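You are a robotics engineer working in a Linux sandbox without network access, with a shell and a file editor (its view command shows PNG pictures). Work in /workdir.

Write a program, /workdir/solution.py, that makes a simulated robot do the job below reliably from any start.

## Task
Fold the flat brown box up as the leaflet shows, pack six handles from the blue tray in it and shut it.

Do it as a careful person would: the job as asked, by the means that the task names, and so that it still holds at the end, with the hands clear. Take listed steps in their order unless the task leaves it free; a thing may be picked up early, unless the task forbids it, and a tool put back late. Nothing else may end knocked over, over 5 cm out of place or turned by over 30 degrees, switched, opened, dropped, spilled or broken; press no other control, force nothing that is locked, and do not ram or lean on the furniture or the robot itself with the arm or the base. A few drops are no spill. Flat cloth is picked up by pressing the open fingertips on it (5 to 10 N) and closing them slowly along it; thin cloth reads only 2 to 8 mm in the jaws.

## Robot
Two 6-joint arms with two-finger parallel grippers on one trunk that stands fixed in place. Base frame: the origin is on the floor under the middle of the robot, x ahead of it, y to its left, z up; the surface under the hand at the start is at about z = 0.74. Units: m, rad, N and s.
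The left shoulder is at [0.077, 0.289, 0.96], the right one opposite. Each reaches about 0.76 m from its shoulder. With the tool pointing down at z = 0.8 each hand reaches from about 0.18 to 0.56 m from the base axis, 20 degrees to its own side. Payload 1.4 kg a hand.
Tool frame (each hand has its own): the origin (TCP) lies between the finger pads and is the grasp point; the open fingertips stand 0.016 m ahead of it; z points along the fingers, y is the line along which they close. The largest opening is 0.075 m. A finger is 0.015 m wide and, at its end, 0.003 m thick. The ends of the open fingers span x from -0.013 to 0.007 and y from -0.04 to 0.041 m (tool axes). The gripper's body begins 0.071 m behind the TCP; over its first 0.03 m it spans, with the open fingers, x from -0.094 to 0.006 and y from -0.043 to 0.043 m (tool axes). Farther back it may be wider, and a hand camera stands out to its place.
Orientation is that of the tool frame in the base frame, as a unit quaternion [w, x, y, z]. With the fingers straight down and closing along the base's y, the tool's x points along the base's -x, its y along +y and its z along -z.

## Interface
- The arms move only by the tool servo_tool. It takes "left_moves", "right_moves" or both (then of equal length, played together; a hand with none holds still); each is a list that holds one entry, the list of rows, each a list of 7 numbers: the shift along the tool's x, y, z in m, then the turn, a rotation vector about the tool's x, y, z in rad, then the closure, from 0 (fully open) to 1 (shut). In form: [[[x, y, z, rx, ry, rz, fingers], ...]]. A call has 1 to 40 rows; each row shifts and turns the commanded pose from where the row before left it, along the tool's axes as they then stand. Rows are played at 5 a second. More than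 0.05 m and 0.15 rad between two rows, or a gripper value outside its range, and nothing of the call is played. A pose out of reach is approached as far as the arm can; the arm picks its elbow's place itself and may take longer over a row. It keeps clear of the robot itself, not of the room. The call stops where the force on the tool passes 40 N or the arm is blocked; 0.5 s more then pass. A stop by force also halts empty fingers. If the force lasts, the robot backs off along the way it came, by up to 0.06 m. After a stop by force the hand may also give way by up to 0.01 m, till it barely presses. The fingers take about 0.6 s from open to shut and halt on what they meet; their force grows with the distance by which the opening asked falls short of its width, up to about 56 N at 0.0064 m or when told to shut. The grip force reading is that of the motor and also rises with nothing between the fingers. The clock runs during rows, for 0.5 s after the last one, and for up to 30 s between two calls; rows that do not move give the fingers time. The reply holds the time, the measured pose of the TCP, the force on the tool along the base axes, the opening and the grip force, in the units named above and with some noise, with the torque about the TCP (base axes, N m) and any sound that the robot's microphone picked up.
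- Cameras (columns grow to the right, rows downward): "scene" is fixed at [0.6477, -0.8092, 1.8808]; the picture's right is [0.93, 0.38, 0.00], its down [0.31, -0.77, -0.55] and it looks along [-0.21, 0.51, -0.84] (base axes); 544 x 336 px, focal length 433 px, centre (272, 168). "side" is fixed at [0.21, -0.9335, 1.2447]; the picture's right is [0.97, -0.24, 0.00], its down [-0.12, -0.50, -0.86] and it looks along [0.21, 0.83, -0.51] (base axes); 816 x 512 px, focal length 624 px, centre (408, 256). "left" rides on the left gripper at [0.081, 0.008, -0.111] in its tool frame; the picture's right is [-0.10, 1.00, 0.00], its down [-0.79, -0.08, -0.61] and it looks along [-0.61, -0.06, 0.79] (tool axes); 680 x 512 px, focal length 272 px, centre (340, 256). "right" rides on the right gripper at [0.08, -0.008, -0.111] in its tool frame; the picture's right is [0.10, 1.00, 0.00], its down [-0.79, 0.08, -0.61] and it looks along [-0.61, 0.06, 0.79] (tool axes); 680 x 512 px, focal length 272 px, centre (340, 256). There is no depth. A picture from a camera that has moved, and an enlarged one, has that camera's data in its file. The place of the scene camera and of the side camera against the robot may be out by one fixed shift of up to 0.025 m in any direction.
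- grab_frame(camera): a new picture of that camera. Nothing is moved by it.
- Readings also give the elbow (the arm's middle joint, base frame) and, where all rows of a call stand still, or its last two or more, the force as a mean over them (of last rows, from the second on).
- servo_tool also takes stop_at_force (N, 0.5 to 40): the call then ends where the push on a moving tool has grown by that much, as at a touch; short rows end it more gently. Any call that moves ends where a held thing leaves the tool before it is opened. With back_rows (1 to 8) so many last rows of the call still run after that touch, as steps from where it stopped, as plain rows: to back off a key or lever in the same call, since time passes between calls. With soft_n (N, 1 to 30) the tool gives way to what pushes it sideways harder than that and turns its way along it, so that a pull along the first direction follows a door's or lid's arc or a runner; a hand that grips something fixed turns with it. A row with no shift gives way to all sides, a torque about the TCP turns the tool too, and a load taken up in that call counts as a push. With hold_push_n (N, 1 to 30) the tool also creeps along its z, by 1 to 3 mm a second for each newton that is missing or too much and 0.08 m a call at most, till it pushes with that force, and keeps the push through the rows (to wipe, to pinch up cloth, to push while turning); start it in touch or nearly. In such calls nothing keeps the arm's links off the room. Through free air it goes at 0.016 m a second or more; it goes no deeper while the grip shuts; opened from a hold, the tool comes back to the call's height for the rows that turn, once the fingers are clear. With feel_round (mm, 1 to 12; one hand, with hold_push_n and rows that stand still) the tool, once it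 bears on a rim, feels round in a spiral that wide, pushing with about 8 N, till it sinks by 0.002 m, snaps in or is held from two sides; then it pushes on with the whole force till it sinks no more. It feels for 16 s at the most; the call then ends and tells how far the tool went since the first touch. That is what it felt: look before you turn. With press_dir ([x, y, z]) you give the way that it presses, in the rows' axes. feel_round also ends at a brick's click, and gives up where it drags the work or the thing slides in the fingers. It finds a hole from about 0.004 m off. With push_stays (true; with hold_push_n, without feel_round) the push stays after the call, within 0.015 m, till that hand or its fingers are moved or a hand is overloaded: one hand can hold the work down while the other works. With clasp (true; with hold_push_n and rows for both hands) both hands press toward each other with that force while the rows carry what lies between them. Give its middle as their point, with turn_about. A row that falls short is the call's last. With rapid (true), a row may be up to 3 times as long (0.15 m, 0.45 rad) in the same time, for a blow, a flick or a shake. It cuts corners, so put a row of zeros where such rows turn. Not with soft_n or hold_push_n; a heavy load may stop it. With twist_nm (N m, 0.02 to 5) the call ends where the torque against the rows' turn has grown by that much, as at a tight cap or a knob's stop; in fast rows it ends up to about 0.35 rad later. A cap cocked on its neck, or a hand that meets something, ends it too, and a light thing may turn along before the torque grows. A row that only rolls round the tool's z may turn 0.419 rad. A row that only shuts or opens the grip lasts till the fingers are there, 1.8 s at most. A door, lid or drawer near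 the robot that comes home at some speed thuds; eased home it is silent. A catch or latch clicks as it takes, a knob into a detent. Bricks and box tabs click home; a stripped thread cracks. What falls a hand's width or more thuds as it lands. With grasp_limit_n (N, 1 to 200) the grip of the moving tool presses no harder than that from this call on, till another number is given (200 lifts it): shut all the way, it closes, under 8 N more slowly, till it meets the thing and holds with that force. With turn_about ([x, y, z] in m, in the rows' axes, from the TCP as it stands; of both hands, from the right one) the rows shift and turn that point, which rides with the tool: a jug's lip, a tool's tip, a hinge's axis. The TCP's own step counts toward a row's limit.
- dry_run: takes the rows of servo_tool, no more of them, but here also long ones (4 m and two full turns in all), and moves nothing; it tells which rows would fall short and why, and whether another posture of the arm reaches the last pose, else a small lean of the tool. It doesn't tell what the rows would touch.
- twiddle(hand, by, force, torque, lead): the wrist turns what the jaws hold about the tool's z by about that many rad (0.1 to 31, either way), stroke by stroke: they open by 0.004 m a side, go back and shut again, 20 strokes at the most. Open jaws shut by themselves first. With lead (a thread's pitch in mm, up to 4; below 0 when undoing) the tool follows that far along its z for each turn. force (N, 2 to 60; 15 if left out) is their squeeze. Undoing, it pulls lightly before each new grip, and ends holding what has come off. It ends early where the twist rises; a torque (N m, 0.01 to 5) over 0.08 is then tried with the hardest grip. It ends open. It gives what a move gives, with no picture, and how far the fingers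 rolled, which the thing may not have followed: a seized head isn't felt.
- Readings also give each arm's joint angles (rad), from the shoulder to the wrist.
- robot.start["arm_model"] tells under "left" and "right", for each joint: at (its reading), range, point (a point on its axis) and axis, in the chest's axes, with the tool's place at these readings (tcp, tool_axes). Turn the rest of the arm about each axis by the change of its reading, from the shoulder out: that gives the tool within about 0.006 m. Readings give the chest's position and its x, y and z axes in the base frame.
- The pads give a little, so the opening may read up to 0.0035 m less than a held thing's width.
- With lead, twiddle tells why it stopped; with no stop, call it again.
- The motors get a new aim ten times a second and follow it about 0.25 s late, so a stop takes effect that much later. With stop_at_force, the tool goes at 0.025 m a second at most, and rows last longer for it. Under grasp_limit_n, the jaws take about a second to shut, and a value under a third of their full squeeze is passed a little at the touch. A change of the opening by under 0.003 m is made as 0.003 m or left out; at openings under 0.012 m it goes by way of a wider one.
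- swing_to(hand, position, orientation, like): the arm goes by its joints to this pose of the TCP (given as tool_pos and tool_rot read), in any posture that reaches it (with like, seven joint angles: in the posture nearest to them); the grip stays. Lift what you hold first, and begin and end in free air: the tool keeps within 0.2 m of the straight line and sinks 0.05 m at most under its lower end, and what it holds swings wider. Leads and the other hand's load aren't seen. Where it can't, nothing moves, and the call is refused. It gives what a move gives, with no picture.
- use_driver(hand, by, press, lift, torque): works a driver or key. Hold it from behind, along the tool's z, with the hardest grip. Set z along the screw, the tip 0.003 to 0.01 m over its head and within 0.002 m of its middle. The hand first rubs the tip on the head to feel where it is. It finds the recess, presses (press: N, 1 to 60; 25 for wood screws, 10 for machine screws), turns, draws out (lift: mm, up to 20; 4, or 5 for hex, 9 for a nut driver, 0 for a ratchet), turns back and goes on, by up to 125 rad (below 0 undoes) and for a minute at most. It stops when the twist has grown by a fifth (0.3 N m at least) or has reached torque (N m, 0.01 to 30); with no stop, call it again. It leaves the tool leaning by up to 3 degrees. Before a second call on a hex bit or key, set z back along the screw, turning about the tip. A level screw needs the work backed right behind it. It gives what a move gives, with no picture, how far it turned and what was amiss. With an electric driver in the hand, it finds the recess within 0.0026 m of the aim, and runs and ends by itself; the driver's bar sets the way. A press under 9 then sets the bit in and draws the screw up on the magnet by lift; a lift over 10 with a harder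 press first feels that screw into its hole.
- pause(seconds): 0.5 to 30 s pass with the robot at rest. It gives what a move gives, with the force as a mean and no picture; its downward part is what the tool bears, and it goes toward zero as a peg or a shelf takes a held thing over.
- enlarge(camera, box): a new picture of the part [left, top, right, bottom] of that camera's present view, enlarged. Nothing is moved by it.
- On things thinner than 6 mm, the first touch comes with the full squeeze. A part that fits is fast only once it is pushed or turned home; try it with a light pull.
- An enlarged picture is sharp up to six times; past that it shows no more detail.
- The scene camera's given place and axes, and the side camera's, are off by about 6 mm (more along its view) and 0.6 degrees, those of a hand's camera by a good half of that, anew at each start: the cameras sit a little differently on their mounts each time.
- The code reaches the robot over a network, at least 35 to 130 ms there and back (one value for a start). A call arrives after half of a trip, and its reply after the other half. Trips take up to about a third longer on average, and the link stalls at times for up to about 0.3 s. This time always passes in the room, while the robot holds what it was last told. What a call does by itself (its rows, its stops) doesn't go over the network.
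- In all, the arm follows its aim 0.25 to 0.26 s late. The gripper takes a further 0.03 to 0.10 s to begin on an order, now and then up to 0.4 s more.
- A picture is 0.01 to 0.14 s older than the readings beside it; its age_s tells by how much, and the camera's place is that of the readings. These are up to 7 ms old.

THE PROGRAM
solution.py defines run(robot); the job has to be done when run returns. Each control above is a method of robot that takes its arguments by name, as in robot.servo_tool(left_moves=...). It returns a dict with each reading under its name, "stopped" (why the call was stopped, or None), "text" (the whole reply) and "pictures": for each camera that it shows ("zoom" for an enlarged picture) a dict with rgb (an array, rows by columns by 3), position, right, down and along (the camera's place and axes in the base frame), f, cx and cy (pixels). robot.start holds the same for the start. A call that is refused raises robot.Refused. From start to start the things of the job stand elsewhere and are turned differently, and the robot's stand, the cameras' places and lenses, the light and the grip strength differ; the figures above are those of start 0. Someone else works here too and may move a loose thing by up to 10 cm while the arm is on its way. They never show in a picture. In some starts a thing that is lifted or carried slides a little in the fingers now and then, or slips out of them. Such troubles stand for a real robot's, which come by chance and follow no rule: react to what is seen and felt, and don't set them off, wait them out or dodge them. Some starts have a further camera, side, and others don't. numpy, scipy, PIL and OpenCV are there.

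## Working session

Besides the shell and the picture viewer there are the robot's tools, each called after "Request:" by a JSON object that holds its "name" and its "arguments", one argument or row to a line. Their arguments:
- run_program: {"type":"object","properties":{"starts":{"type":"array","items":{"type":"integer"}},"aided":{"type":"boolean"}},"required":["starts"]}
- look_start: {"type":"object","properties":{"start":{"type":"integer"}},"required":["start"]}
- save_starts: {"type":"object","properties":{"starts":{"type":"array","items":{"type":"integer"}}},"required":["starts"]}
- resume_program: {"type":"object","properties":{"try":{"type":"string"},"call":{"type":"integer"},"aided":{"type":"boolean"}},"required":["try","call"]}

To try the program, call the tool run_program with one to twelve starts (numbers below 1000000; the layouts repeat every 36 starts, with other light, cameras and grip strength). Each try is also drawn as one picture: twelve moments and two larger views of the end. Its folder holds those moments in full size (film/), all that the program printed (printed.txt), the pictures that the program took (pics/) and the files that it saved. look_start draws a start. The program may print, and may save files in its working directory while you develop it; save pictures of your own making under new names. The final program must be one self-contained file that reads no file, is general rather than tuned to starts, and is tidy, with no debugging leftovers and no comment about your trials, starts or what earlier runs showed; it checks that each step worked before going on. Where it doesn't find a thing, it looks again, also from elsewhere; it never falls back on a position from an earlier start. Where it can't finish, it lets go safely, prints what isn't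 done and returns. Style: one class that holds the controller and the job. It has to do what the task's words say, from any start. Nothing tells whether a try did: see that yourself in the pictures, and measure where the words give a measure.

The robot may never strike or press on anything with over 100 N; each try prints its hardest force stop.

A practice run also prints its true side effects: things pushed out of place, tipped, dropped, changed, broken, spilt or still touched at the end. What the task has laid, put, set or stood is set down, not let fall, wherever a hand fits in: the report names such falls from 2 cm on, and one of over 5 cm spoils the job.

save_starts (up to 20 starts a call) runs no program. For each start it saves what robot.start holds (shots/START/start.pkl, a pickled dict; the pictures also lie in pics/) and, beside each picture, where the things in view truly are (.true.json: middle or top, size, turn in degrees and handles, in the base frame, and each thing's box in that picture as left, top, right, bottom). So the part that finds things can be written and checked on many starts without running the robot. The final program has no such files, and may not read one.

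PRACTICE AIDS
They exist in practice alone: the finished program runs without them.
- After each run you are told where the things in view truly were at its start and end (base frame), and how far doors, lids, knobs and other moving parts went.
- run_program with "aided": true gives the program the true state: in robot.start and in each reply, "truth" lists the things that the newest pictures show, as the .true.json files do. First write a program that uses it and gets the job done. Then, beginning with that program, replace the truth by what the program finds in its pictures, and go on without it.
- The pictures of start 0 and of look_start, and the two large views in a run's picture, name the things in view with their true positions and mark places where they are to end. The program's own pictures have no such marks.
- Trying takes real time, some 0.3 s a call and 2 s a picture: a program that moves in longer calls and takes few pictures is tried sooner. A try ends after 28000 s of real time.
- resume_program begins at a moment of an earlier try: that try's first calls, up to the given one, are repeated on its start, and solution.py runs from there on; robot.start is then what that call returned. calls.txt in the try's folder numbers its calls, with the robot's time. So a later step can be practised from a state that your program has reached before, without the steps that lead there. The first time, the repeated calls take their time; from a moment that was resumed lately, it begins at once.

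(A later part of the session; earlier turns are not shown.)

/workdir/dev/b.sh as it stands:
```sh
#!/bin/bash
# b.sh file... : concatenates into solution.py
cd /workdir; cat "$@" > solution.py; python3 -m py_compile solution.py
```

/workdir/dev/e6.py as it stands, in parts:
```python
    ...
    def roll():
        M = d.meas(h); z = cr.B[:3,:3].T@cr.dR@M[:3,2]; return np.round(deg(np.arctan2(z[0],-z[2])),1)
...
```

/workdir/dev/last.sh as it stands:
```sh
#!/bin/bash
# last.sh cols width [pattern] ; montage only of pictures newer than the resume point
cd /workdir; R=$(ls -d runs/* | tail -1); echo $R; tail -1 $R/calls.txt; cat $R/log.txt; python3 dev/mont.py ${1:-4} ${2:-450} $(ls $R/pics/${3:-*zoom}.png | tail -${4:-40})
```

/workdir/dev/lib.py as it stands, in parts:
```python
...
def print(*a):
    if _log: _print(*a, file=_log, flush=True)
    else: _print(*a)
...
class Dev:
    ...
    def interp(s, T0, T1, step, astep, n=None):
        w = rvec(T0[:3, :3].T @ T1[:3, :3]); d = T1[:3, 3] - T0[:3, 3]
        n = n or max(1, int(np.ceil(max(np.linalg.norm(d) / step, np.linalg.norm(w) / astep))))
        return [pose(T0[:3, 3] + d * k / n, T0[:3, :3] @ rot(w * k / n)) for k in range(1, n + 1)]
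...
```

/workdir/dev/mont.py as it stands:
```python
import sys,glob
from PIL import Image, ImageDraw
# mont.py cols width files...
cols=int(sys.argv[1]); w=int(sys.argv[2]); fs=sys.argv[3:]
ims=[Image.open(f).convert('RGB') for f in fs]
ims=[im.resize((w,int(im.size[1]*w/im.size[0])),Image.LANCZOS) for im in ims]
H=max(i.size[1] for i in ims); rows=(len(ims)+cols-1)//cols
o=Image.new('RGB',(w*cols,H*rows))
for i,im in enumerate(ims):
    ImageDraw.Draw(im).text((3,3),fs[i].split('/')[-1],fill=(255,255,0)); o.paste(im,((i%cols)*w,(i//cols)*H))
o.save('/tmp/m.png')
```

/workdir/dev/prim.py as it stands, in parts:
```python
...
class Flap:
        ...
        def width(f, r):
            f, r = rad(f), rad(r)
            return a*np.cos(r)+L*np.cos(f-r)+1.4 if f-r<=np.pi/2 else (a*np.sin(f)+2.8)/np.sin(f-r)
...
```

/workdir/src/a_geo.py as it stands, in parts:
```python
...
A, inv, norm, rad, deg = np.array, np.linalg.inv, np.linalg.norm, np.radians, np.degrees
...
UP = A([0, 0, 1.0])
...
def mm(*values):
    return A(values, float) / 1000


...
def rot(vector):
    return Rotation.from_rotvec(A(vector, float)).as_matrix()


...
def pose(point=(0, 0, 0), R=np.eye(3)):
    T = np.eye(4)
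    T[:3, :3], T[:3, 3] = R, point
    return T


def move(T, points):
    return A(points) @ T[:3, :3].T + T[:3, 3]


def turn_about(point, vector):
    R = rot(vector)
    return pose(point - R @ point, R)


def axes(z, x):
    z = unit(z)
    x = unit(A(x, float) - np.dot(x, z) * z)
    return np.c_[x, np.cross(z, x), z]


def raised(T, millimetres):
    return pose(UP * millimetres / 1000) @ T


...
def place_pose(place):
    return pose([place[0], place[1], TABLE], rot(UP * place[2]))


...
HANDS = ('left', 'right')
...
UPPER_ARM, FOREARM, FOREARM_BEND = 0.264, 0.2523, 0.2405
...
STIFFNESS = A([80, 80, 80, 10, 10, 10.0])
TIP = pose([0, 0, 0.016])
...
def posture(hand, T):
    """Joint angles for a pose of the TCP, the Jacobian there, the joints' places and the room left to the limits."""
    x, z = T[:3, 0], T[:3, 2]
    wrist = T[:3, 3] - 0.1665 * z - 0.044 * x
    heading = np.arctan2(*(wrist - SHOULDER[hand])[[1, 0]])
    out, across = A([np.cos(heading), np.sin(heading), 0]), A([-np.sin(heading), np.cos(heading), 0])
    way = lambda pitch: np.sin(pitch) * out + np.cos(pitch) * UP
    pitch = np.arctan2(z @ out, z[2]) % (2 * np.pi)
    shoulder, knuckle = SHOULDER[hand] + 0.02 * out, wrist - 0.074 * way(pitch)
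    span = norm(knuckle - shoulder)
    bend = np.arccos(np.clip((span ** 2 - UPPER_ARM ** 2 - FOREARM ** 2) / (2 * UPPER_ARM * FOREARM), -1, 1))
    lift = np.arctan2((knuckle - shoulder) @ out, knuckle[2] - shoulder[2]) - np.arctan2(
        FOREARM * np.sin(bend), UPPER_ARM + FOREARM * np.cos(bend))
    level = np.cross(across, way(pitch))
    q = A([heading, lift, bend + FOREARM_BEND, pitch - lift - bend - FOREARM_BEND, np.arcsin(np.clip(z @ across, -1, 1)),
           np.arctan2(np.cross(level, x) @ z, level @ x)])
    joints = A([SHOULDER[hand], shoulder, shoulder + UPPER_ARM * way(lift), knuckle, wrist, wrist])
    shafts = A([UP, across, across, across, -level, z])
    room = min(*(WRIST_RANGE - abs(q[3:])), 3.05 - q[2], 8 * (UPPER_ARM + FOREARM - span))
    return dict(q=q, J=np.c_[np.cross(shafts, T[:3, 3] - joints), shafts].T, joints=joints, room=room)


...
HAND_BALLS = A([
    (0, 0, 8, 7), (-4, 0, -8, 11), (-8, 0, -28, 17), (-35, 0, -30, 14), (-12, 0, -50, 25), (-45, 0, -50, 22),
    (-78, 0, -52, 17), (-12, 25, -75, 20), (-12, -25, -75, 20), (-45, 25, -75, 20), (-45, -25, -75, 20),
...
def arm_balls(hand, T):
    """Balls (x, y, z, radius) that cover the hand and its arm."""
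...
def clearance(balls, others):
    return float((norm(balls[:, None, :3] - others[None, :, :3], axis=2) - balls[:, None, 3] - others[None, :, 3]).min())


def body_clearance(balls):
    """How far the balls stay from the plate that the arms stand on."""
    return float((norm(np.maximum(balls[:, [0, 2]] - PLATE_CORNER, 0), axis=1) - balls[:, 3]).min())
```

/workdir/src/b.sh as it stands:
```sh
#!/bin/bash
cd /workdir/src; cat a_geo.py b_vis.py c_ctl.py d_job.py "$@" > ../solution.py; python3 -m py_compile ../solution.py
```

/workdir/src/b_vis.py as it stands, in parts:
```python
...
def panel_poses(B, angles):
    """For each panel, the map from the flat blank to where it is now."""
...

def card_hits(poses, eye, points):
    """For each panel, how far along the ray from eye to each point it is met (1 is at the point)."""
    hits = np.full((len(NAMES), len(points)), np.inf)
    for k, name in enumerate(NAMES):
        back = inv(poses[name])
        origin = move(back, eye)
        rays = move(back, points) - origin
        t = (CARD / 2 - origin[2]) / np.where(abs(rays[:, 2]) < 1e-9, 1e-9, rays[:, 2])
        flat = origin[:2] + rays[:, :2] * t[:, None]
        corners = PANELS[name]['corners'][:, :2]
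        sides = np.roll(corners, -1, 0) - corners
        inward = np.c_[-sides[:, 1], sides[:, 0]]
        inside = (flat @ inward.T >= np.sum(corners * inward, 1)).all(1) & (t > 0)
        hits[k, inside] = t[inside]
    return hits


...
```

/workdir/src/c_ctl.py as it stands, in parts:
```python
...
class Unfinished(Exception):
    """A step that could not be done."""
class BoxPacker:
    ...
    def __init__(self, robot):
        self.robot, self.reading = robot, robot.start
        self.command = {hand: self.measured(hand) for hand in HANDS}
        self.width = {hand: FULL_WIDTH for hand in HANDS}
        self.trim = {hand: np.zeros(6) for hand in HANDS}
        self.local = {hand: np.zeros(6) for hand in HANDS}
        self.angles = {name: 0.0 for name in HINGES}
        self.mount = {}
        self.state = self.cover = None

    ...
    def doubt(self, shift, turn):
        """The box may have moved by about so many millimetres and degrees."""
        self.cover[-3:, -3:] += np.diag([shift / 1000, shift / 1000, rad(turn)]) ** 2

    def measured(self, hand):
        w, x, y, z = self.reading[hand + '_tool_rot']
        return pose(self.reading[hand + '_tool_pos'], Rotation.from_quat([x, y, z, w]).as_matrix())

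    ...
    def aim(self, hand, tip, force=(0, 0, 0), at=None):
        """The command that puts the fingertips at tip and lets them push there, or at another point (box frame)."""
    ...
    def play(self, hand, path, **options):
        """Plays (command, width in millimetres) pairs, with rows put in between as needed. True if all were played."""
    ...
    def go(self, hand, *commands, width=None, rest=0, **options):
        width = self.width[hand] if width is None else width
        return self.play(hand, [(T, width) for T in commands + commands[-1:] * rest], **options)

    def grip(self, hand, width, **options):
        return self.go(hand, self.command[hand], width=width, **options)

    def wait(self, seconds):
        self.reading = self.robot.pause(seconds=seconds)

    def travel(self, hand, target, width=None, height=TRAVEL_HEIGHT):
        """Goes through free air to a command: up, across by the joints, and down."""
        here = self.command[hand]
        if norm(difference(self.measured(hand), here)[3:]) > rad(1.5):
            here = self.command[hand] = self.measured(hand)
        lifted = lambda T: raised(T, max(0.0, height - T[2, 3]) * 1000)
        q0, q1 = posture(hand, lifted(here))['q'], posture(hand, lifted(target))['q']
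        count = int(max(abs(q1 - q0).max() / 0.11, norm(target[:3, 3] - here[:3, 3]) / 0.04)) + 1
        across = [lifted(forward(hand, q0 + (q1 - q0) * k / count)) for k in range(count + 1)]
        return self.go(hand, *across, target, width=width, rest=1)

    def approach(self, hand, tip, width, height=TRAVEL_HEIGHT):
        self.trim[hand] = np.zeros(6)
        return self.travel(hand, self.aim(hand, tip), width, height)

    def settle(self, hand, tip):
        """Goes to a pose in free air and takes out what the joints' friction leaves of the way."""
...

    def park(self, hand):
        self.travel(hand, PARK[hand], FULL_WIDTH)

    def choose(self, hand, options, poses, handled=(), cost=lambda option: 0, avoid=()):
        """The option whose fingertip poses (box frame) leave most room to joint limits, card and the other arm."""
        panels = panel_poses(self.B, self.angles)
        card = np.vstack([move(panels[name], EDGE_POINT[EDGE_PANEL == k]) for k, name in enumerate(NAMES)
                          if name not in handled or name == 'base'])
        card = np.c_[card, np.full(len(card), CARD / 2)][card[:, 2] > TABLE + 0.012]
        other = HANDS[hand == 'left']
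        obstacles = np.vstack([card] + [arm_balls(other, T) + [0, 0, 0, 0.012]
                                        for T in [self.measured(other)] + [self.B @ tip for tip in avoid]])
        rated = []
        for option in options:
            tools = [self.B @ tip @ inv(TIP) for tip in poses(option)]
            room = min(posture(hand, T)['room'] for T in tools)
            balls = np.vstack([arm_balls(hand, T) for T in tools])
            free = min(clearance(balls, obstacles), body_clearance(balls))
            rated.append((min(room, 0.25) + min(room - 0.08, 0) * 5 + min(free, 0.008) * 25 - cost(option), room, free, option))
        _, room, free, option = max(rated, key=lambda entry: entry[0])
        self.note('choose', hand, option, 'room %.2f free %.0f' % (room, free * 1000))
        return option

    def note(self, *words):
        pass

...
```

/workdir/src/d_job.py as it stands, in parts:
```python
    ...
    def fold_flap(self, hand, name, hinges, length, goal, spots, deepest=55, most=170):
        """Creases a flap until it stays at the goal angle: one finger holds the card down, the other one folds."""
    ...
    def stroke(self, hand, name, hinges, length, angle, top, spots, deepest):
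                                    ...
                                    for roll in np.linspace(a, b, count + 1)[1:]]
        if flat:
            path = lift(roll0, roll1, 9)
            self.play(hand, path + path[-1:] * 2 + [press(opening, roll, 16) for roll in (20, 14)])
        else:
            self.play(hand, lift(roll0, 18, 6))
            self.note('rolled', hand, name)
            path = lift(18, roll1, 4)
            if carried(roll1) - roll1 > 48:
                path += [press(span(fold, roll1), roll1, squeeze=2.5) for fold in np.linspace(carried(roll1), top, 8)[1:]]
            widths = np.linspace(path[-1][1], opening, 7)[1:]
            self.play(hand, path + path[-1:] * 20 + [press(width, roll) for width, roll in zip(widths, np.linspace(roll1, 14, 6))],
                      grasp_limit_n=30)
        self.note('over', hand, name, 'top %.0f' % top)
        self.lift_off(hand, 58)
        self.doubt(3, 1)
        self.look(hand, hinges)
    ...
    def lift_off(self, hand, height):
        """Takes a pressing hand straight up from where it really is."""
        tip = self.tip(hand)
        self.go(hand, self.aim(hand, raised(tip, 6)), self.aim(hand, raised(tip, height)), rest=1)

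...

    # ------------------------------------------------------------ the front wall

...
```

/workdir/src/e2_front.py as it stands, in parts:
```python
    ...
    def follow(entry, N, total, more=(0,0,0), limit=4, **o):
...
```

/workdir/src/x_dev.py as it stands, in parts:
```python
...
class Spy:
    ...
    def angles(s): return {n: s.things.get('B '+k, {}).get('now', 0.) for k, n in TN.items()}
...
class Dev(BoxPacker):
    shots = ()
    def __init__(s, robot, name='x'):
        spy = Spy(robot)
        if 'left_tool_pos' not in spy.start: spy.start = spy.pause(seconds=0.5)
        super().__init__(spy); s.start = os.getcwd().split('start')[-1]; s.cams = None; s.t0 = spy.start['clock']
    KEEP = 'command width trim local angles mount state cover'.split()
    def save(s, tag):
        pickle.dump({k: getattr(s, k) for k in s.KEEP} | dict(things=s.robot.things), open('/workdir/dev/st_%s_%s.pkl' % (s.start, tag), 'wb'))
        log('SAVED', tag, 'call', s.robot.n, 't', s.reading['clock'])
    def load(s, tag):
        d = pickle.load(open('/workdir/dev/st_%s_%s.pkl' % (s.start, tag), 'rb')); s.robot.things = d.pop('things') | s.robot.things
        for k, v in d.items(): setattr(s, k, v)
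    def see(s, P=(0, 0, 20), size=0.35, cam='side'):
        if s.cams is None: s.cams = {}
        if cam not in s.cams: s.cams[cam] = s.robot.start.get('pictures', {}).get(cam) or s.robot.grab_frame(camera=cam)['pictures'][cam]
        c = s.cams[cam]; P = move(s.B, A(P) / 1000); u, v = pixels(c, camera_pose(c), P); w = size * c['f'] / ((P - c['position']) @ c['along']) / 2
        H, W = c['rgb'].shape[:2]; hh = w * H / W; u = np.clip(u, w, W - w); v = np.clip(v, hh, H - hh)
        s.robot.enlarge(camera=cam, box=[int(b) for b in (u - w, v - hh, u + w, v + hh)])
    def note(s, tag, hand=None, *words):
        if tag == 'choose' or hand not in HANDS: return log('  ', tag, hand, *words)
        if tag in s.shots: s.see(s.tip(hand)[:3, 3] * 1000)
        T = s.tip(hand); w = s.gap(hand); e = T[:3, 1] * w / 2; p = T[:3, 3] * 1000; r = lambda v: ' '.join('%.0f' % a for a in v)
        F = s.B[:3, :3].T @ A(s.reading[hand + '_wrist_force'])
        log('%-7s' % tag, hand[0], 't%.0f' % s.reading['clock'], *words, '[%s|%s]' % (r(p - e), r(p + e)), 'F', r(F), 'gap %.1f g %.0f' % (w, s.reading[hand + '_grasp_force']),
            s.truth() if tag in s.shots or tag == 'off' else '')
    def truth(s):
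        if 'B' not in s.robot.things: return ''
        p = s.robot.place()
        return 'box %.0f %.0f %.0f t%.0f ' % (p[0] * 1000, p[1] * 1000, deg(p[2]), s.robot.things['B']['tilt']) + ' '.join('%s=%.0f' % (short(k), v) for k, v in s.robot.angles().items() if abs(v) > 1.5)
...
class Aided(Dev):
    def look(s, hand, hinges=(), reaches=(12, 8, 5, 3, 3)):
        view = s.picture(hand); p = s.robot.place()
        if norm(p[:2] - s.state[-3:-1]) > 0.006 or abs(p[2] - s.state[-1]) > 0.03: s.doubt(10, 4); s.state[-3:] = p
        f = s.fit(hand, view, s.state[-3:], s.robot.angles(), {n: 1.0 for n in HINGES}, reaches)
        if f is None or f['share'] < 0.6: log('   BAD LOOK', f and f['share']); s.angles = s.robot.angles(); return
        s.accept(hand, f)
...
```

View /tmp/m.png

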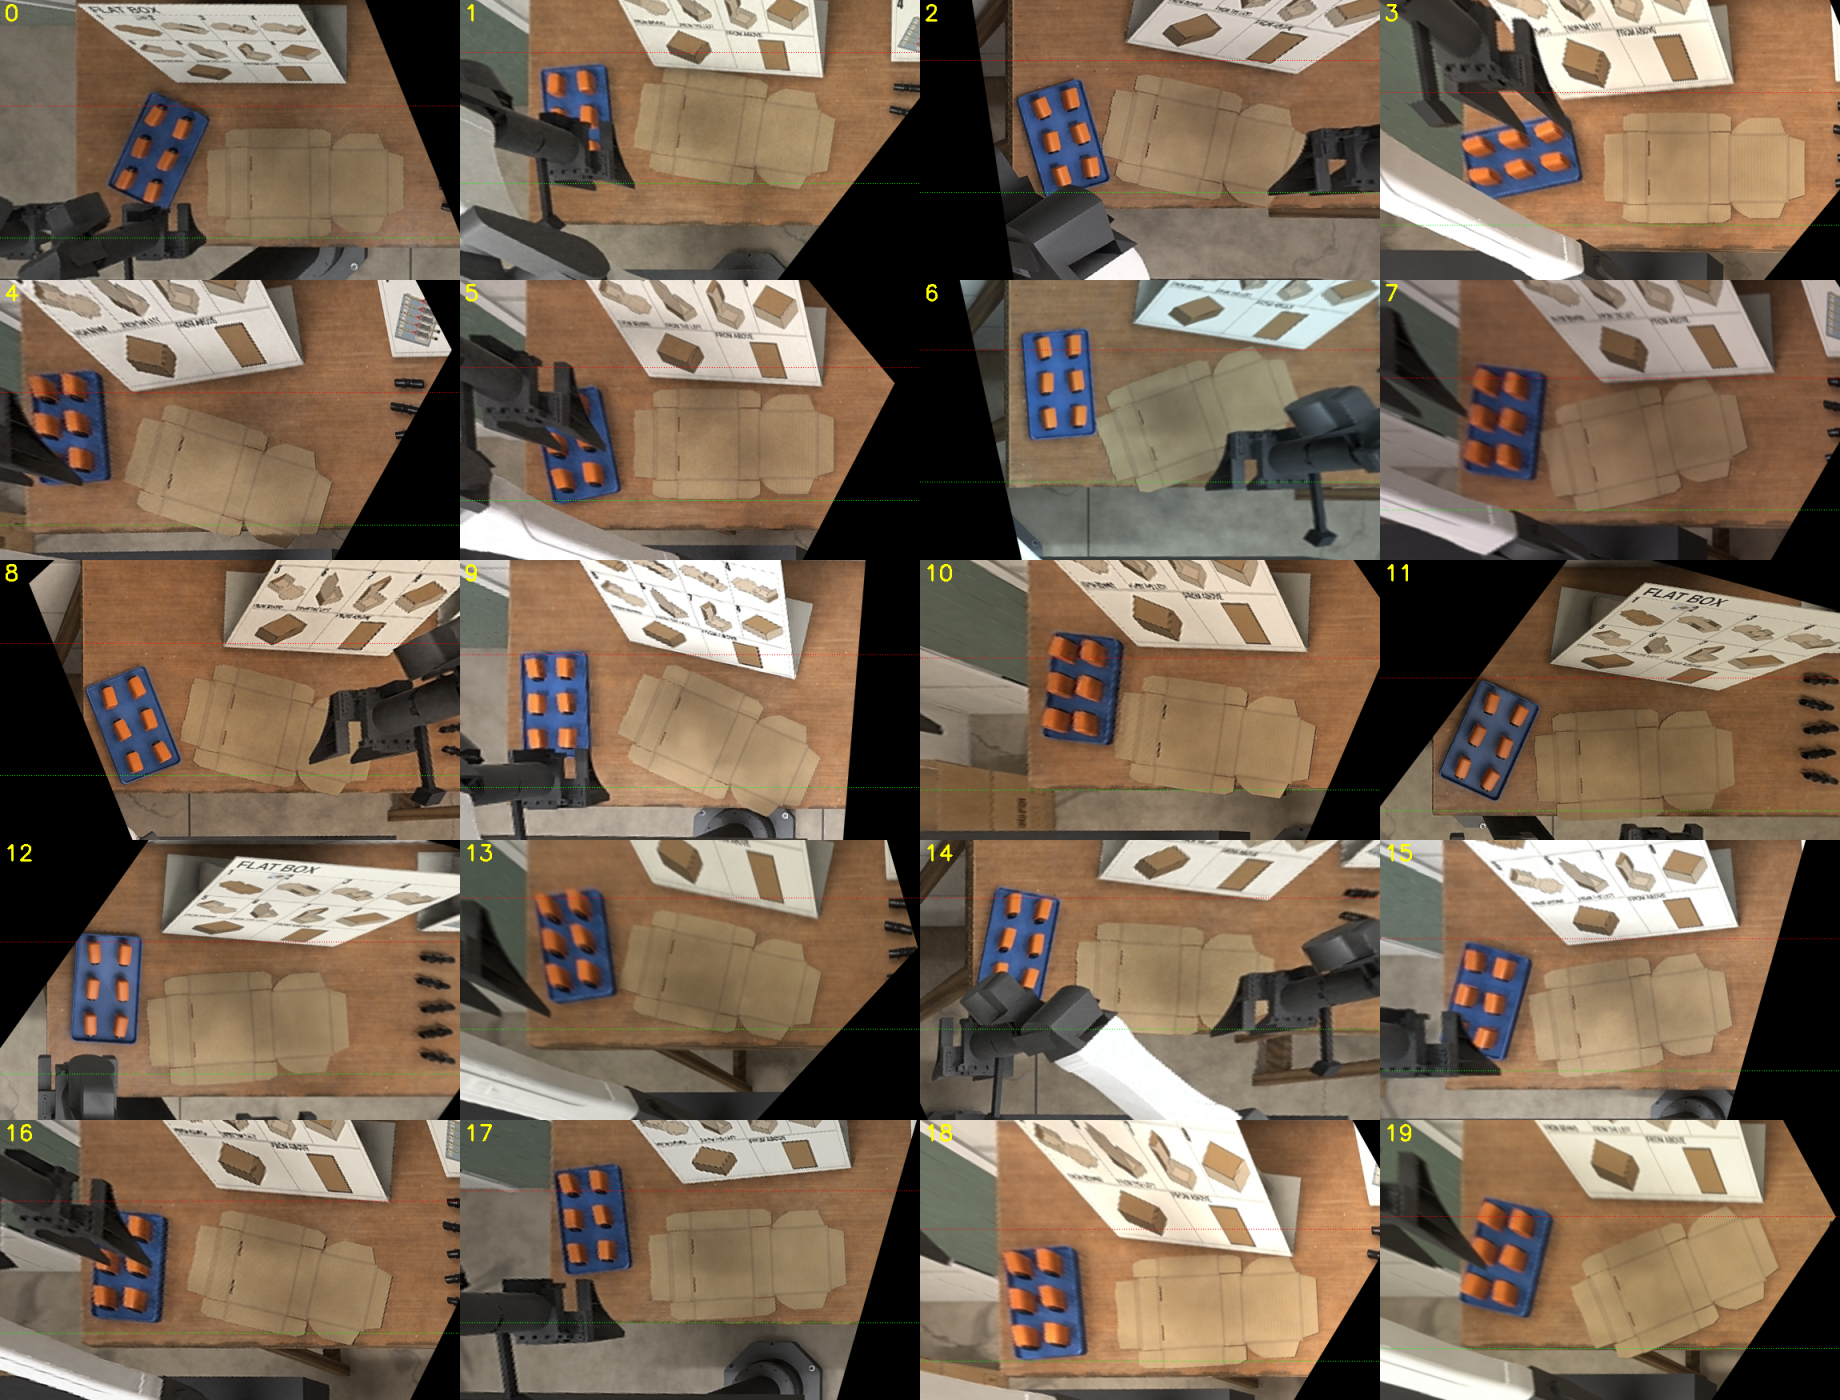

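```bash
cd /workdir; cat > dev/reach2.py <<'E'
import pickle,sys
exec(open('/workdir/src/a_geo.py').read()); exec(open('/workdir/src/b_vis.py').read())
L=pickle.load(open('/workdir/dev/lay.pkl','rb'))
def jaws(along,side,lean,x,z,width,roll):
    crease=pose(mm(0,76.5,0),rot(UP*np.pi/2))@pose(mm(0,along,0))
    R = rot([0, -rad(roll), 0]); middle = mm(x, 0, z) + R @ mm(width / 2, 0, 0)
    return crease @ pose(middle, R @ rot([rad(lean), 0, 0]) @ axes(-UP, [0, side, 0]))
KEY=[(87,7,0,-42),(-15,73,40,-36),(-31,40,38,-22),(-28,16,30,0),(-8,15,10,0)]
def gap(place,tray):
    P=np.vstack([np.linspace(a,b,30) for a,b in zip(tray,np.roll(tray,-1,0))]); Q=move(inv(place_pose(place)),P)
    Q=Q[abs(Q[:,0])<0.1]; return Q[:,1].min() if len(Q) else 1
for i,l in L.items():
    out=[]
    for hand,dx,leans in (('left',-0.045,(0,)),('left',-0.045,(-15,15)),('left',-0.045,(-28,28)),('left',-0.08,(-15,15)),('right',-0.045,(0,-15,15))):
        best=(-9,)
        for yaw in range(-20,31,10):
            p=A([l['place'][0]+dx,0.0,rad(yaw)])
            while gap(p,l['tray'])<0.195: p[1]-=0.005
            while hand=='right' and p[1]>-0.25: p[1]-=0.005
            B=place_pose(p)
            for along in (0,20):
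                for side in (1,-1):
                    for lean in leans:
                        Ts=[B@jaws(along,side,lean,*k)@inv(TIP) for k in KEY]
                        r=min(posture(hand,T)['room'] for T in Ts)
                        if r>best[0] and min(body_clearance(arm_balls(hand,T)) for T in Ts)>0: best=(r,yaw,lean,side,p[1])
        out.append('%5.2f y%3d l%3d s%2d %.2f'%best if len(best)>1 else '-')
    print('%2d'%i,' | '.join(out))
E
python3 dev/reach2.py
```

```text
 0  0.15 y 10 l  0 s-1 -0.21 |  0.34 y-20 l-15 s 1 -0.19 |  0.72 y-20 l-28 s 1 -0.19 |  0.59 y-20 l-15 s 1 -0.18 |  0.33 y  0 l-15 s 1 -0.25
 1 -0.00 y 20 l  0 s-1 -0.16 |  0.15 y 20 l-15 s-1 -0.16 |  0.37 y  0 l-28 s 1 -0.14 |  0.25 y 20 l-15 s-1 -0.16 |  0.77 y 20 l-15 s 1 -0.25
 2 -0.10 y 10 l  0 s-1 -0.19 |  0.04 y 10 l-15 s-1 -0.19 |  0.12 y 10 l-28 s-1 -0.19 |  0.12 y 10 l-15 s-1 -0.20 |  0.77 y 20 l-15 s 1 -0.25
 3 -0.21 y  0 l  0 s-1 -0.27 |  0.01 y  0 l-15 s-1 -0.27 |  0.12 y  0 l-28 s-1 -0.27 |  0.10 y  0 l-15 s-1 -0.27 |  0.60 y 10 l-15 s 1 -0.27
 4  0.80 y-10 l  0 s 1 -0.04 |  0.79 y-20 l-15 s 1 -0.04 |  0.71 y-20 l-28 s 1 -0.04 |  0.78 y-20 l-15 s 1 -0.03 |  0.33 y  0 l-15 s 1 -0.25
 5  0.25 y 20 l  0 s-1 -0.16 |  0.43 y 10 l-15 s 1 -0.15 |  0.64 y-10 l-28 s 1 -0.17 |  0.53 y  0 l-15 s 1 -0.16 |  0.73 y 20 l-15 s 1 -0.25
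 6  0.24 y 30 l  0 s-1 -0.14 |  0.26 y 30 l-15 s-1 -0.14 |  0.41 y-10 l-28 s 1 -0.18 |  0.50 y 30 l 15 s 1 -0.08 |  0.77 y 20 l-15 s 1 -0.25
 7  0.23 y 20 l  0 s-1 -0.19 |  0.42 y-10 l-15 s 1 -0.17 |  0.74 y-10 l-28 s 1 -0.17 |  0.60 y-10 l-15 s 1 -0.17 |  0.51 y 10 l-15 s 1 -0.25
 8  0.03 y 10 l  0 s-1 -0.21 |  0.16 y 10 l-15 s-1 -0.21 |  0.26 y  0 l-28 s 1 -0.21 |  0.25 y 10 l-15 s-1 -0.22 |  0.74 y 20 l-15 s 1 -0.25
 9  0.63 y 10 l  0 s 1 -0.09 |  0.88 y-10 l-15 s 1 -0.09 |  0.88 y-20 l-28 s 1 -0.10 |  0.82 y-20 l-15 s 1 -0.09 |  0.51 y 10 l-15 s 1 -0.25
10 -0.11 y  0 l  0 s-1 -0.25 |  0.04 y  0 l-15 s-1 -0.25 |  0.29 y-20 l-28 s 1 -0.24 |  0.14 y-10 l-15 s 1 -0.23 |  0.53 y 10 l-15 s 1 -0.26
11  0.74 y-10 l  0 s 1 -0.08 |  0.81 y-20 l-15 s 1 -0.06 |  0.70 y-20 l-28 s 1 -0.06 |  0.61 y  0 l 15 s 1 -0.07 |  0.17 y-10 l-15 s 1 -0.25
12  0.64 y  0 l  0 s 1 -0.09 |  0.88 y-10 l-15 s 1 -0.09 |  0.88 y-20 l-28 s 1 -0.10 |  0.82 y-20 l-15 s 1 -0.08 |  0.51 y 10 l-15 s 1 -0.25
13  0.00 y 20 l  0 s-1 -0.17 |  0.14 y 20 l-15 s-1 -0.17 |  0.38 y-10 l-28 s 1 -0.16 |  0.42 y 30 l-15 s-1 -0.12 |  0.77 y 20 l-15 s 1 -0.25
14  0.41 y 30 l  0 s 1 -0.05 |  0.63 y-10 l-15 s 1 -0.04 |  0.87 y-10 l-28 s 1 -0.04 |  0.84 y  0 l-15 s 1 -0.04 |  0.77 y 20 l-15 s 1 -0.25
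15  0.50 y 10 l  0 s 1 -0.12 |  0.81 y-10 l-15 s 1 -0.11 |  0.89 y-20 l-28 s 1 -0.11 |  0.83 y-20 l-15 s 1 -0.10 |  0.51 y 10 l-15 s 1 -0.25
16  0.03 y 20 l  0 s-1 -0.20 |  0.14 y 10 l-15 s-1 -0.20 |  0.47 y-10 l-28 s 1 -0.19 |  0.33 y  0 l-15 s 1 -0.18 |  0.76 y 20 l-15 s 1 -0.25
17  0.34 y 30 l  0 s-1 -0.13 |  0.37 y 30 l-15 s-1 -0.13 |  0.40 y-20 l-28 s 1 -0.18 |  0.56 y 30 l 15 s 1 -0.06 |  0.77 y 20 l-15 s 1 -0.25
18  0.15 y  0 l  0 s 1 -0.19 |  0.43 y  0 l-15 s 1 -0.19 |  0.64 y-20 l-28 s 1 -0.21 |  0.41 y-20 l-15 s 1 -0.21 |  0.34 y  0 l-15 s 1 -0.25
19  0.26 y 20 l  0 s-1 -0.17 |  0.50 y-10 l-15 s 1 -0.16 |  0.83 y-20 l-28 s 1 -0.16 |  0.72 y-10 l-15 s 1 -0.15 |  0.51 y 10 l-15 s 1 -0.25
```

```bash
cd /workdir; python3 - <<'E'
s=open('src/a_geo.py').read()
s=s.replace('''    return dict(q=q, J=np.c_[np.cross(shafts, T[:3, 3] - joints), shafts].T, joints=joints, room=room)
''','''    return dict(q=q, J=np.c_[np.cross(shafts, T[:3, 3] - joints), shafts].T, joints=joints, room=room,
                slack=UPPER_ARM + FOREARM - span)


def eased(hand, T):
    """The pose, leant toward the shoulder about the TCP as far as the arm needs to reach it."""
    for _ in range(30):
        arm = posture(hand, T)
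        if arm['slack'] > 0.012:
            break
        T = turn_about(T[:3, 3], -rad(1.5) * arm['J'][3:, 1]) @ T
    return T
''')
s=s.replace("(0, 0, 8, 7), (-4, 0, -8, 11), (-8, 0, -28, 17), (-35, 0, -30, 14),","(0, 0, 8, 7), (-4, 0, -8, 11), (-14, 0, -2, 6), (-22, 0, -14, 8), (-8, 0, -28, 17), (-32, 0, -32, 11),\n   ")
open('src/a_geo.py','w').write(s)
s=open('src/c_ctl.py').read()
s=s.replace("lifted = lambda T: raised(T, max(0.0, height - T[2, 3]) * 1000)","lifted = lambda T: eased(hand, raised(T, max(0.0, height - T[2, 3]) * 1000))")
s=s.replace("        self.mount = {}\n","        self.mount, self.grasp, self.extra = {}, {}, np.zeros(3)\n")
s=s.replace('''    def park(self, hand):''','''    def follow(self, hand, tip, at, width, force, limit=4, **options):
        """One step against springy card: pushes at a point, and learns how much more force the next step needs."""
        self.play(hand, [(self.aim(hand, tip, force + self.extra, at), width)] * 2, **options)
        T = self.B @ tip @ inv(TIP)
        J = posture(hand, T)['J']
        J = self.B[:3, :3].T @ (J[:3] + np.cross(J[3:].T, move(self.B, at) - T[:3, 3]).T)
        miss = at - move(self.tip(hand) @ inv(tip), at)
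        self.extra = 0.8 * self.extra + 0.6 * np.linalg.solve(J / STIFFNESS @ J.T, miss)
        self.extra *= min(1, limit / norm(self.extra))
        self.note('follow', hand, np.round(force + self.extra, 1), np.round(miss * 1000))
        return miss

    def park(self, hand):''')
open('src/c_ctl.py','w').write(s)
s=open('src/d_job.py').read()
s=s[:s.index("    # ------------------------------------------------------------ the front wall")]
s+='''    def hold(self, hand, sides, spots, leans, avoid=(), moves=()):
        """Takes a side wall between the fingers; the hand must also be able to follow the box to the places in moves."""
        def tip(option, angle=None):
            side, spot, flip, lean = option
            name, k = side + ' side', 1 if side == 'far' else -1
            M = panel_poses(np.eye(4), dict(self.angles, **{name: angle or self.angles[name]}))[name]
            return pose(move(M, mm(k * 106.5, spot, 1.4)), M[:3, :3] @ rot([0, 0, -k * rad(lean)]) @ axes([-k, 0, 0], [0, flip, 0]))

        option = self.choose(hand, list(itertools.product(sides, spots, (1, -1), leans)),
                             lambda option: [tip(option), raised(tip(option), 45)]
                             + [inv(self.B) @ place_pose(place) @ tip(option) for place in moves],
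                             ['far side', 'near side'], lambda option: abs(option[3]) / 200 + abs(option[1] - spots[0]) / 500,
                             avoid, fixed=2)
        for _ in range(3):
            self.approach(hand, raised(tip(option), 55), 36)
            self.look(hand, [option[0] + ' side'])
            self.settle(hand, tip(option))
            self.grip(hand, 0, grasp_limit_n=50)
            self.note('hold', hand)
            if 1 < self.gap(hand) < 5:
                self.grasp[hand] = tip(option, 90)
                self.angles[option[0] + ' side'] = 90
                self.go(hand, self.aim(hand, self.grasp[hand]), rest=1)
                return
            self.let_go(hand)
        raise Unfinished('the box could not be held')

    def bear_down(self, hand, force):
        self.go(hand, *[self.aim(hand, raised(self.grasp[hand], z)) for z in (4, 0, -4)],
                *[self.aim(hand, self.grasp[hand], [0, 0, -force * share]) for share in (0.4, 0.75, 1, 1)])

    def let_go(self, hand):
        self.go(hand, self.aim(hand, self.tip(hand)))
        self.grip(hand, 30)
        self.lift_off(hand, 55)
        self.grasp.pop(hand, None)
        self.doubt(3, 1.5)

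    def slide(self, hand, place):
        """Draws the held box over the table to another place."""
        start, grasp = self.state[-3:].copy(), self.grasp[hand]
        count = int(norm((place - start) * [1, 1, 0.2]) / 0.01) + 1
        self.go(hand, *[self.aim(hand, inv(self.B) @ place_pose(start + (place - start) * k / count) @ raised(grasp, 1))
                        for k in range(count + 1)], rest=1)
        self.state[-3:] = place
        self.settle(hand, grasp)
        B = self.B @ self.tip(hand) @ inv(grasp)
        self.state[-3:] = *(self.B @ self.tip(hand))[:2, 3] - B[:2, :2] @ grasp[:2, 3], np.arctan2(B[1, 0], B[0, 0])
        self.doubt(4, 3)
        self.note('slid', hand, np.round(self.state[-3:], 3))

    # ------------------------------------------------------------ the front wall and the lid

    def fingers_at(self, name, stance, x, z, roll, width=0):
        """The tip pose and the inner fingertip's place, given in the frame of a panel's crease, and the opening."""
        crease = self.crease(name, stance[0])
        return self.jaws(crease, stance, x, z, width, roll), move(crease, mm(x, 0, z)), width

'''
open('src/d_job.py','w').write(s)
s=open('src/c_ctl.py').read()
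s=s.replace("cost=lambda option: 0, avoid=()):","cost=lambda option: 0, avoid=(), fixed=None):")
s=s.replace('''            balls = np.vstack([arm_balls(hand, T) for T in tools])
            free = min(clearance(balls, obstacles), body_clearance(balls))''','''            balls = [arm_balls(hand, T) for T in tools]
            free = min(clearance(np.vstack(balls[:fixed]), obstacles), body_clearance(np.vstack(balls)))''')
open('src/c_ctl.py','w').write(s)
s=open('src/x_dev.py').read()
s=s.replace("KEEP = 'command width trim local angles mount state cover'","KEEP = 'command width trim local angles mount state cover grasp'")
s=s.replace("        if tag in s.shots: s.see","        if tag in s.quiet: return\n        if tag in s.shots: s.see").replace("    shots = ()\n","    shots = (); quiet = ()\n")
open('src/x_dev.py','w').write(s)
E
cat > src/e3.py <<'E'
@guard
def run(robot):
    d = Aided(robot); d.load('walled'); d.robot.n=291
    d.quiet=('planted','shut','rolled')
    d.command={h:d.measured(h) for h in HANDS}
    d.park('left')
    d.approach('right', pose(mm(0,0,140), axes(-UP,[-1,0,0])), 75); d.doubt(5,2); d.look('right')
    place=A([0.41,-0.17,0])
    d.hold('right',('far','near'),(0,-20,20),(0,-10,10),moves=[place])
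    d.slide('right',place); d.let_go('right'); d.look('right'); d.note('off','right')
    d.save('slid')
    for side in ('far','near'): d.fold_flap('right', side+' wing', [side+' wing'], 39.3, 85, (0,-15,15), deepest=42)
    d.save('wings')
    d.fold_flap('right', 'flap', ['flap'], 38, 100, (0,-30,30), deepest=42, most=175)
    d.see((0,-150,20),0.5)
    d.save('flap')
E
src/b.sh x_dev.py e3.py
```

```text
(no output)
```

Request:
{"name": "resume_program", "arguments": {
  "try": "043_start5",
  "call": 291,
  "aided": true
}}

```text
start 5: the program ran to its end; ended at 832 s after 181 calls; force stops 0; side effects: none; picture: runs/045_start5/film.png
truly, at the start (base frame, m): flat brown box middle [0.43, -0.17, 0.741], turned 180.0 degrees; handle middle [0.514, 0.126, 0.757], turned -80.0 degrees; flat brown box inside top [0.43, -0.172, 0.743], turned 180.0 degrees; handle middle [0.333, 0.162, 0.757], turned -74.0 degrees; handle middle [0.499, 0.197, 0.757], turned -70.0 degrees; handle middle [0.416, 0.179, 0.757], turned -81.0 degrees; handle middle [0.431, 0.109, 0.757], turned -73.0 degrees; handle middle [0.348, 0.091, 0.757], turned -84.0 degrees; flat brown box right front ear middle [0.32, -0.067, 0.741], turned to -0.0 degrees (shut 90.0, open 0.0); flat brown box right side middle [0.319, -0.17, 0.741], turned to 0.0 degrees (shut 90.0, open 0.0); flat brown box front wall middle [0.43, -0.069, 0.741], turned to -0.0 degrees (shut 90.0, open 0.0); flat brown box wall top middle [0.43, -0.042, 0.741], turned to -0.0 degrees (shut 90.0, open 0.0); flat brown box inner wall middle [0.43, -0.015, 0.741], turned to 0.0 degrees (shut 90.0, open 0.0); flat brown box right back ear middle [0.319, -0.27, 0.741], turned to 0.0 degrees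 (shut 90.0, open 0.0); flat brown box back wall middle [0.43, -0.271, 0.741], turned to -0.0 degrees (shut 90.0, open 0.0); flat brown box left front ear middle [0.541, -0.068, 0.741], turned to -0.0 degrees (shut 90.0, open 0.0)
truly, at the end (base frame, m): flat brown box middle [0.399, -0.126, 0.742], turned 172.0 degrees; handle middle [0.514, 0.126, 0.757], turned -80.0 degrees; flat brown box inside top [0.399, -0.127, 0.743], turned 172.0 degrees; handle middle [0.333, 0.162, 0.757], turned -74.0 degrees; handle middle [0.499, 0.197, 0.757], turned -70.0 degrees; handle middle [0.416, 0.179, 0.757], turned -81.0 degrees; handle middle [0.431, 0.109, 0.757], turned -73.0 degrees; handle middle [0.348, 0.091, 0.757], turned -84.0 degrees; flat brown box lid flap middle [0.363, -0.391, 0.761], turned to 89.7 degrees (shut 90.0, open 0.0); flat brown box lid middle [0.373, -0.32, 0.741], turned to 0.0 degrees (shut 90.0, open 0.0); flat brown box right lid wing middle [0.289, -0.312, 0.76], turned to 83.6 degrees (shut 90.0, open 0.0); flat brown box left lid wing middle [0.458, -0.335, 0.759], turned to 76.7 degrees (shut 90.0, open 0.0); flat brown box back wall middle [0.386, -0.226, 0.742], turned to -0.0 degrees (shut 90.0, open 0.0); flat brown box right back ear middle [0.33, -0.194, 0.766], turned to 81.7 degrees (shut 90.0, open 0.0); flat brown box left back ear middle [0.448, -0.206, 0.765], turned to 89.8 degrees (shut 90.0, open 0.0); blue tray middle [0.423, 0.144, 0.746], turned -78.0 degrees
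truly, parts that move: flat brown box right front ear turns from 90 (shut) to 0 (open) degrees: -0 at the start, -0 to 89.6 on the way, 89.6 at the end; flat brown box right side turns from 90 (shut) to 0 (open) degrees: 0 at the start, 0 to 90 on the way, 89.8 at the end; flat brown box front wall turns from 90 (shut) to 0 (open) degrees: -0 at the start, -0 to 89.5 on the way, 89.5 at the end; flat brown box wall top turns from 90 (shut) to 0 (open) degrees: -0 at the start, -0 to 80.3 on the way, 80.3 at the end; flat brown box inner wall turns from 90 (shut) to 0 (open) degrees: 0 at the start, 0 to 98.8 on the way, 98.7 at the end; flat brown box right back ear turns from 90 (shut) to 0 (open) degrees: 0 at the start, 0 to 81.8 on the way, 81.7 at the end; flat brown box back wall turns from 90 (shut) to 0 (open) degrees: -0 at the start, -0.3 to 0.4 on the way, -0 at the end; flat brown box left front ear turns from 90 (shut) to 0 (open) degrees: -0 at the start, -0 to 89.6 on the way, 89.6 at the end
```

```bash
cd /workdir; bash dev/last.sh 1 800 | cut -c1-250
```

```text
runs/045_start5
472 832.0 s grab_frame
   NOTE 292 left hand out of reach, approached as far as the arm can: row 9 (row 9: joint 4 at its end (1 is at the shoulder); short by 0.031 m and 0.035 rad)
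   choose right ('far', 0, 1, 0) room 0.29 free 24
hold    r t509 [86 -0 21|88 -0 21] F 1 -0 0 gap 2.0 g 56 
slid    r t516 [ 0.41  -0.17  -0.007] [85 -0 21|87 -0 21] F 1 1 0 gap 2.0 g 56 
off     r t519 [69 -1 72|99 -1 72] F 0 0 -1 gap 30.0 g 0 box 410 -169 -1 t0 front=90 rim=80 inner=99 fs=90 ns=90 ffe=90 nfe=90 fbe=90 nbe=82
SAVED slid call 308 t 519.2
   choose right (0, 1, 0) room 0.53 free 73
over    r t533 far wing top 120 [62 -199 -1|123 -199 15] F -0 1 15 gap 63.2 g 0 
off     r t534 far wing [60 -198 53|122 -198 68] F 0 -0 -1 gap 63.6 g 0 box 410 -169 -1 t0 front=90 rim=80 inner=99 fs=90 ns=90 ffe=90 nfe=90 fbe=90 nbe=82 fw=14
   choose right (0, 1, 0) room 0.58 free 69
over    r t553 far wing top 133 [51 -202 -1|123 -203 18] F 0 -0 15 gap 74.4 g 0 
off     r t555 far wing [79 -201 57|152 -196 76] F 1 -0 0 gap 75.2 g 0 box 398 -164 -5 t0 front=90 rim=80 inner=99 fs=90 ns=90 ffe=90 nfe=90 fbe=90 nbe=82 fw=22
   choose right (0, 1, 0) room 0.60 free 68
over    r t574 far wing top 136 [47 -202 -0|119 -203 18] F 0 -0 18 gap 74.4 g 0 
off     r t575 far wing [78 -202 58|151 -195 76] F -1 0 -0 gap 75.2 g 0 box 388 -156 -10 t0 front=90 rim=80 inner=99 fs=90 ns=90 ffe=90 nfe=90 fbe=90 nbe=82 fw=38
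   choose right (0, 1, 0) room 0.42 free 66
over    r t594 far wing top 148 [43 -202 1|115 -202 19] F -0 -2 16 gap 74.4 g 0 
off     r t596 far wing [44 -201 57|117 -201 75] F 0 0 -1 gap 75.2 g 0 box 387 -156 -10 t0 front=90 rim=80 inner=99 fs=90 ns=90 ffe=90 nfe=90 fbe=90 nbe=82 fw=77
   choose right (0, 1, 0) room 0.38 free 31
over    r t612 near wing top 120 [-66 -199 2|-127 -199 18] F 0 -0 15 gap 63.2 g 0 
off     r t613 near wing [-63 -202 58|-125 -203 75] F -1 -0 -1 gap 63.6 g 0 box 386 -156 -10 t0 front=90 rim=80 inner=99 fs=90 ns=90 ffe=90 nfe=90 fbe=90 nbe=82 fw=77 nw=15
   choose right (0, 1, 0) room 0.40 free 34
over    r t633 near wing top 133 [-62 -196 2|-133 -195 24] F 0 1 23 gap 74.4 g 0 
off     r t634 near wing [-79 -199 57|-151 -195 79] F -1 1 -1 gap 75.2 g 0 box 397 -152 -8 t0 front=90 rim=80 inner=99 fs=90 ns=90 ffe=90 nfe=90 fbe=90 nbe=82 fw=77 nw=27
   choose right (0, 1, 0) room 0.35 free 35
over    r t651 near wing top 139 [-57 -198 3|-129 -198 23] F 1 -1 17 gap 74.4 g 0 
off     r t653 near wing [-56 -201 63|-128 -201 83] F 0 -0 -0 gap 74.8 g 0 box 396 -151 -8 t0 front=90 rim=80 inner=99 fs=90 ns=90 ffe=90 nfe=90 fbe=90 nbe=82 fw=77 nw=67
   choose right (0, 1, 0) room 0.40 free 35
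over    r t672 near wing top 150 [-39 -199 3|-106 -199 20] F 0 1 21 gap 69.6 g 0 
off     r t674 near wing [-37 -200 58|-105 -200 76] F 1 0 -1 gap 70.0 g 0 box 396 -151 -8 t0 front=90 rim=80 inner=99 fs=90 ns=90 ffe=90 nfe=90 fbe=90 nbe=82 fw=77 nw=84
SAVED wings call 388 t 673.6
   choose right (0, -1, 0) room 0.90 free 15
over    r t689 flap top 120 [-1 -311 19|-1 -251 2] F -0 -1 15 gap 62.0 g 0 
off     r t690 flap [-3 -313 73|-3 -253 55] F 4 -0 -2 gap 62.4 g 0 box 396 -151 -8 t0 front=90 rim=80 inner=99 flap=15 fs=90 ns=90 ffe=90 nfe=90 fbe=90 nbe=82 fw=77 nw=84
   choose right (0, -1, 0) room 0.87 free 11
over    r t709 flap top 135 [2 -310 22|2 -239 2] F -0 -2 20 gap 74.4 g 0 
off     r t711 flap [-1 -337 78|-1 -265 57] F 3 0 -0 gap 75.2 g 0 box 400 -125 -7 t0 front=90 rim=80 inner=99 flap=27 fs=90 ns=90 ffe=90 nfe=90 fbe=90 nbe=82 fw=77 nw=84
   choose right (0, -1, 0) room 0.85 free 11
over    r t729 flap top 142 [2 -308 23|2 -237 3] F 3 -1 17 gap 74.0 g 0 
off     r t730 flap [1 -311 82|1 -239 60] F 0 -0 -0 gap 74.8 g 0 box 400 -123 -7 t0 front=90 rim=80 inner=99 flap=70 fs=90 ns=90 ffe=90 nfe=90 fbe=90 nbe=82 fw=77 nw=84
   choose right (0, -1, 0) room 0.81 free 13
over    r t750 flap top 154 [1 -291 19|1 -227 2] F 2 0 20 gap 66.4 g 0 
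off     r t751 flap [3 -293 75|2 -228 58] F 1 -1 0 gap 67.2 g 0 box 400 -124 -8 t0 front=90 rim=80 inner=99 flap=85 fs=90 ns=90 ffe=90 nfe=90 fbe=90 nbe=82 fw=77 nw=84
   choose right (0, -1, 0) room 0.80 free 13
over    r t770 flap top 154 [1 -282 17|1 -227 2] F 1 -1 18 gap 57.6 g 0 
off     r t771 flap [0 -285 74|0 -229 58] F 2 -0 -0 gap 58.4 g 0 box 400 -125 -8 t0 front=90 rim=80 inner=99 flap=88 fs=90 ns=90 ffe=90 nfe=90 fbe=90 nbe=82 fw=77 nw=84
   choose right (0, -1, 0) room 0.80 free 13
over    r t790 flap top 154 [1 -280 16|1 -226 2] F 1 -1 19 gap 56.4 g 0 
off     r t792 flap [3 -280 73|2 -225 59] F -1 -0 -1 gap 56.8 g 0 box 400 -125 -8 t0 front=90 rim=80 inner=99 flap=90 fs=90 ns=90 ffe=90 nfe=90 fbe=90 nbe=82 fw=77 nw=84
   choose right (0, -1, 0) room 0.80 free 14
over    r t811 flap top 154 [0 -279 16|0 -226 2] F 1 -0 21 gap 54.8 g 0 
off     r t812 flap [2 -282 72|2 -228 58] F 0 0 -1 gap 55.6 g 0 box 399 -125 -8 t0 front=90 rim=80 inner=99 flap=90 fs=90 ns=90 ffe=90 nfe=90 fbe=90 nbe=82 fw=77 nw=84
   choose right (0, -1, 0) room 0.80 free 13
over    r t830 flap top 154 [0 -278 16|-0 -226 2] F 2 0 20 gap 54.4 g 0 
off     r t832 flap [-1 -281 72|-1 -228 59] F -1 -0 0 gap 54.8 g 0 box 399 -126 -8 t0 front=90 rim=80 inner=99 flap=90 fs=90 ns=90 ffe=90 nfe=90 fbe=90 nbe=82 fw=77 nw=84
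UNFINISHED the flap would not stay up
```

View /tmp/m.png

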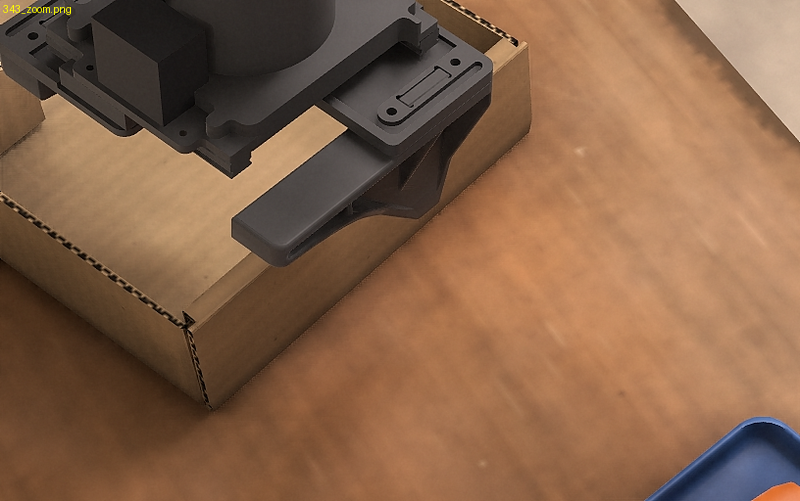

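```bash
cd /workdir; python3 - <<'E'
s=open('src/b_vis.py').read()
s=s.replace('''def card_hits(''','''def behind(lengths, angles, short):
    """Where a leaning fingertip backs a row of panels, this far short of their end (mm, in the first crease's frame)."""
    way = lambda angle: A([np.cos(rad(angle)), np.sin(rad(angle))])
    totals = np.cumsum(angles)
    end = [0, 1.4] + way(totals) @ lengths
    return end - short * way(max(totals[-1], 58)) + 1.4 * way(totals[-1] - 90)


def card_hits(''')
open('src/b_vis.py','w').write(s)
s=open('src/d_job.py').read()
s=s.replace("if carried(roll1) - roll1 > 48:","if angle > 25 and carried(roll1) - roll1 > 48:")
open('src/d_job.py','w').write(s)
E
cat > src/e3.py <<'E'
LID=(48.2,143.7)
def push(d,hand,stance,back,lid,short,roll,N,limit=3):
    t=rad(back+lid)
    return d.follow(hand,*d.fingers_at('back',stance,*behind(LID,(back,lid),short),roll), N*A([0,np.sin(t),np.cos(t)]),limit)
@guard
def run(robot):
    d = Aided(robot); d.load('wings'); d.robot.n=472
    d.quiet=('planted','shut','rolled'); d.shots=('st',)
    d.command={h:d.measured(h) for h in HANDS}; d.width['right']=55
    d.doubt(20,3); d.see(); d.look('right')
    stance = d.choose('right', list(itertools.product((0,),(1,-1),(0,-12,12))),
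        lambda o:[d.fingers_at('back',o,x,z,-42)[0] for x,z in ((207,8),(130,110),(0,170),(-115,52))], ['back','lid','flap','far wing','near wing'], lambda o:abs(o[2])/150)
    d.approach('right', raised(d.fingers_at('back',stance,207,8,-42)[0],40), 0); d.look('right')
    d.hold('left',('near','far'),(25,10),(-30,-20,20,30))
    G=d.grasp['left']
    d.settle('right', d.fingers_at('back',stance,207,8,-42)[0])
    d.go('left', d.aim('left', raised(turn_about(mm(0,78,0),[-rad(7),0,0])@G,2)), rest=1)
    d.note('st','right')
    d.go('right', *[d.aim('right', d.fingers_at('back',stance,x,7,-42)[0]) for x in (190,176)])
    d.bear_down('left',12)
    d.note('st','right')
    d.extra=np.zeros(3)
    for b in (8,16,26,38,50,62,74,84,90):
        push(d,'right',stance,b,8,np.interp(b,[8,50],[15,30]),-42,1.0)
    d.note('st','right')
    d.save('lidup')
    for l in (15,25,35,45):
        push(d,'right',stance,90,l,30,-40,1.3)
    d.note('st','right')
    d.let_go('left'); d.park('left'); d.note('st','right')
    d.save('lid45')
    for l in (55,63,70,75,80,85,90):
        push(d,'right',stance,87,l+3,30,-35,1.6)
        if l>=70: d.note('st','right')
    push(d,'right',stance,90,90,25,-35,6); d.note('st','right')
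    d.lift_off('right',90); d.wait(3); d.note('st','right')
E
src/b.sh x_dev.py e3.py
```

```text
(no output)
```

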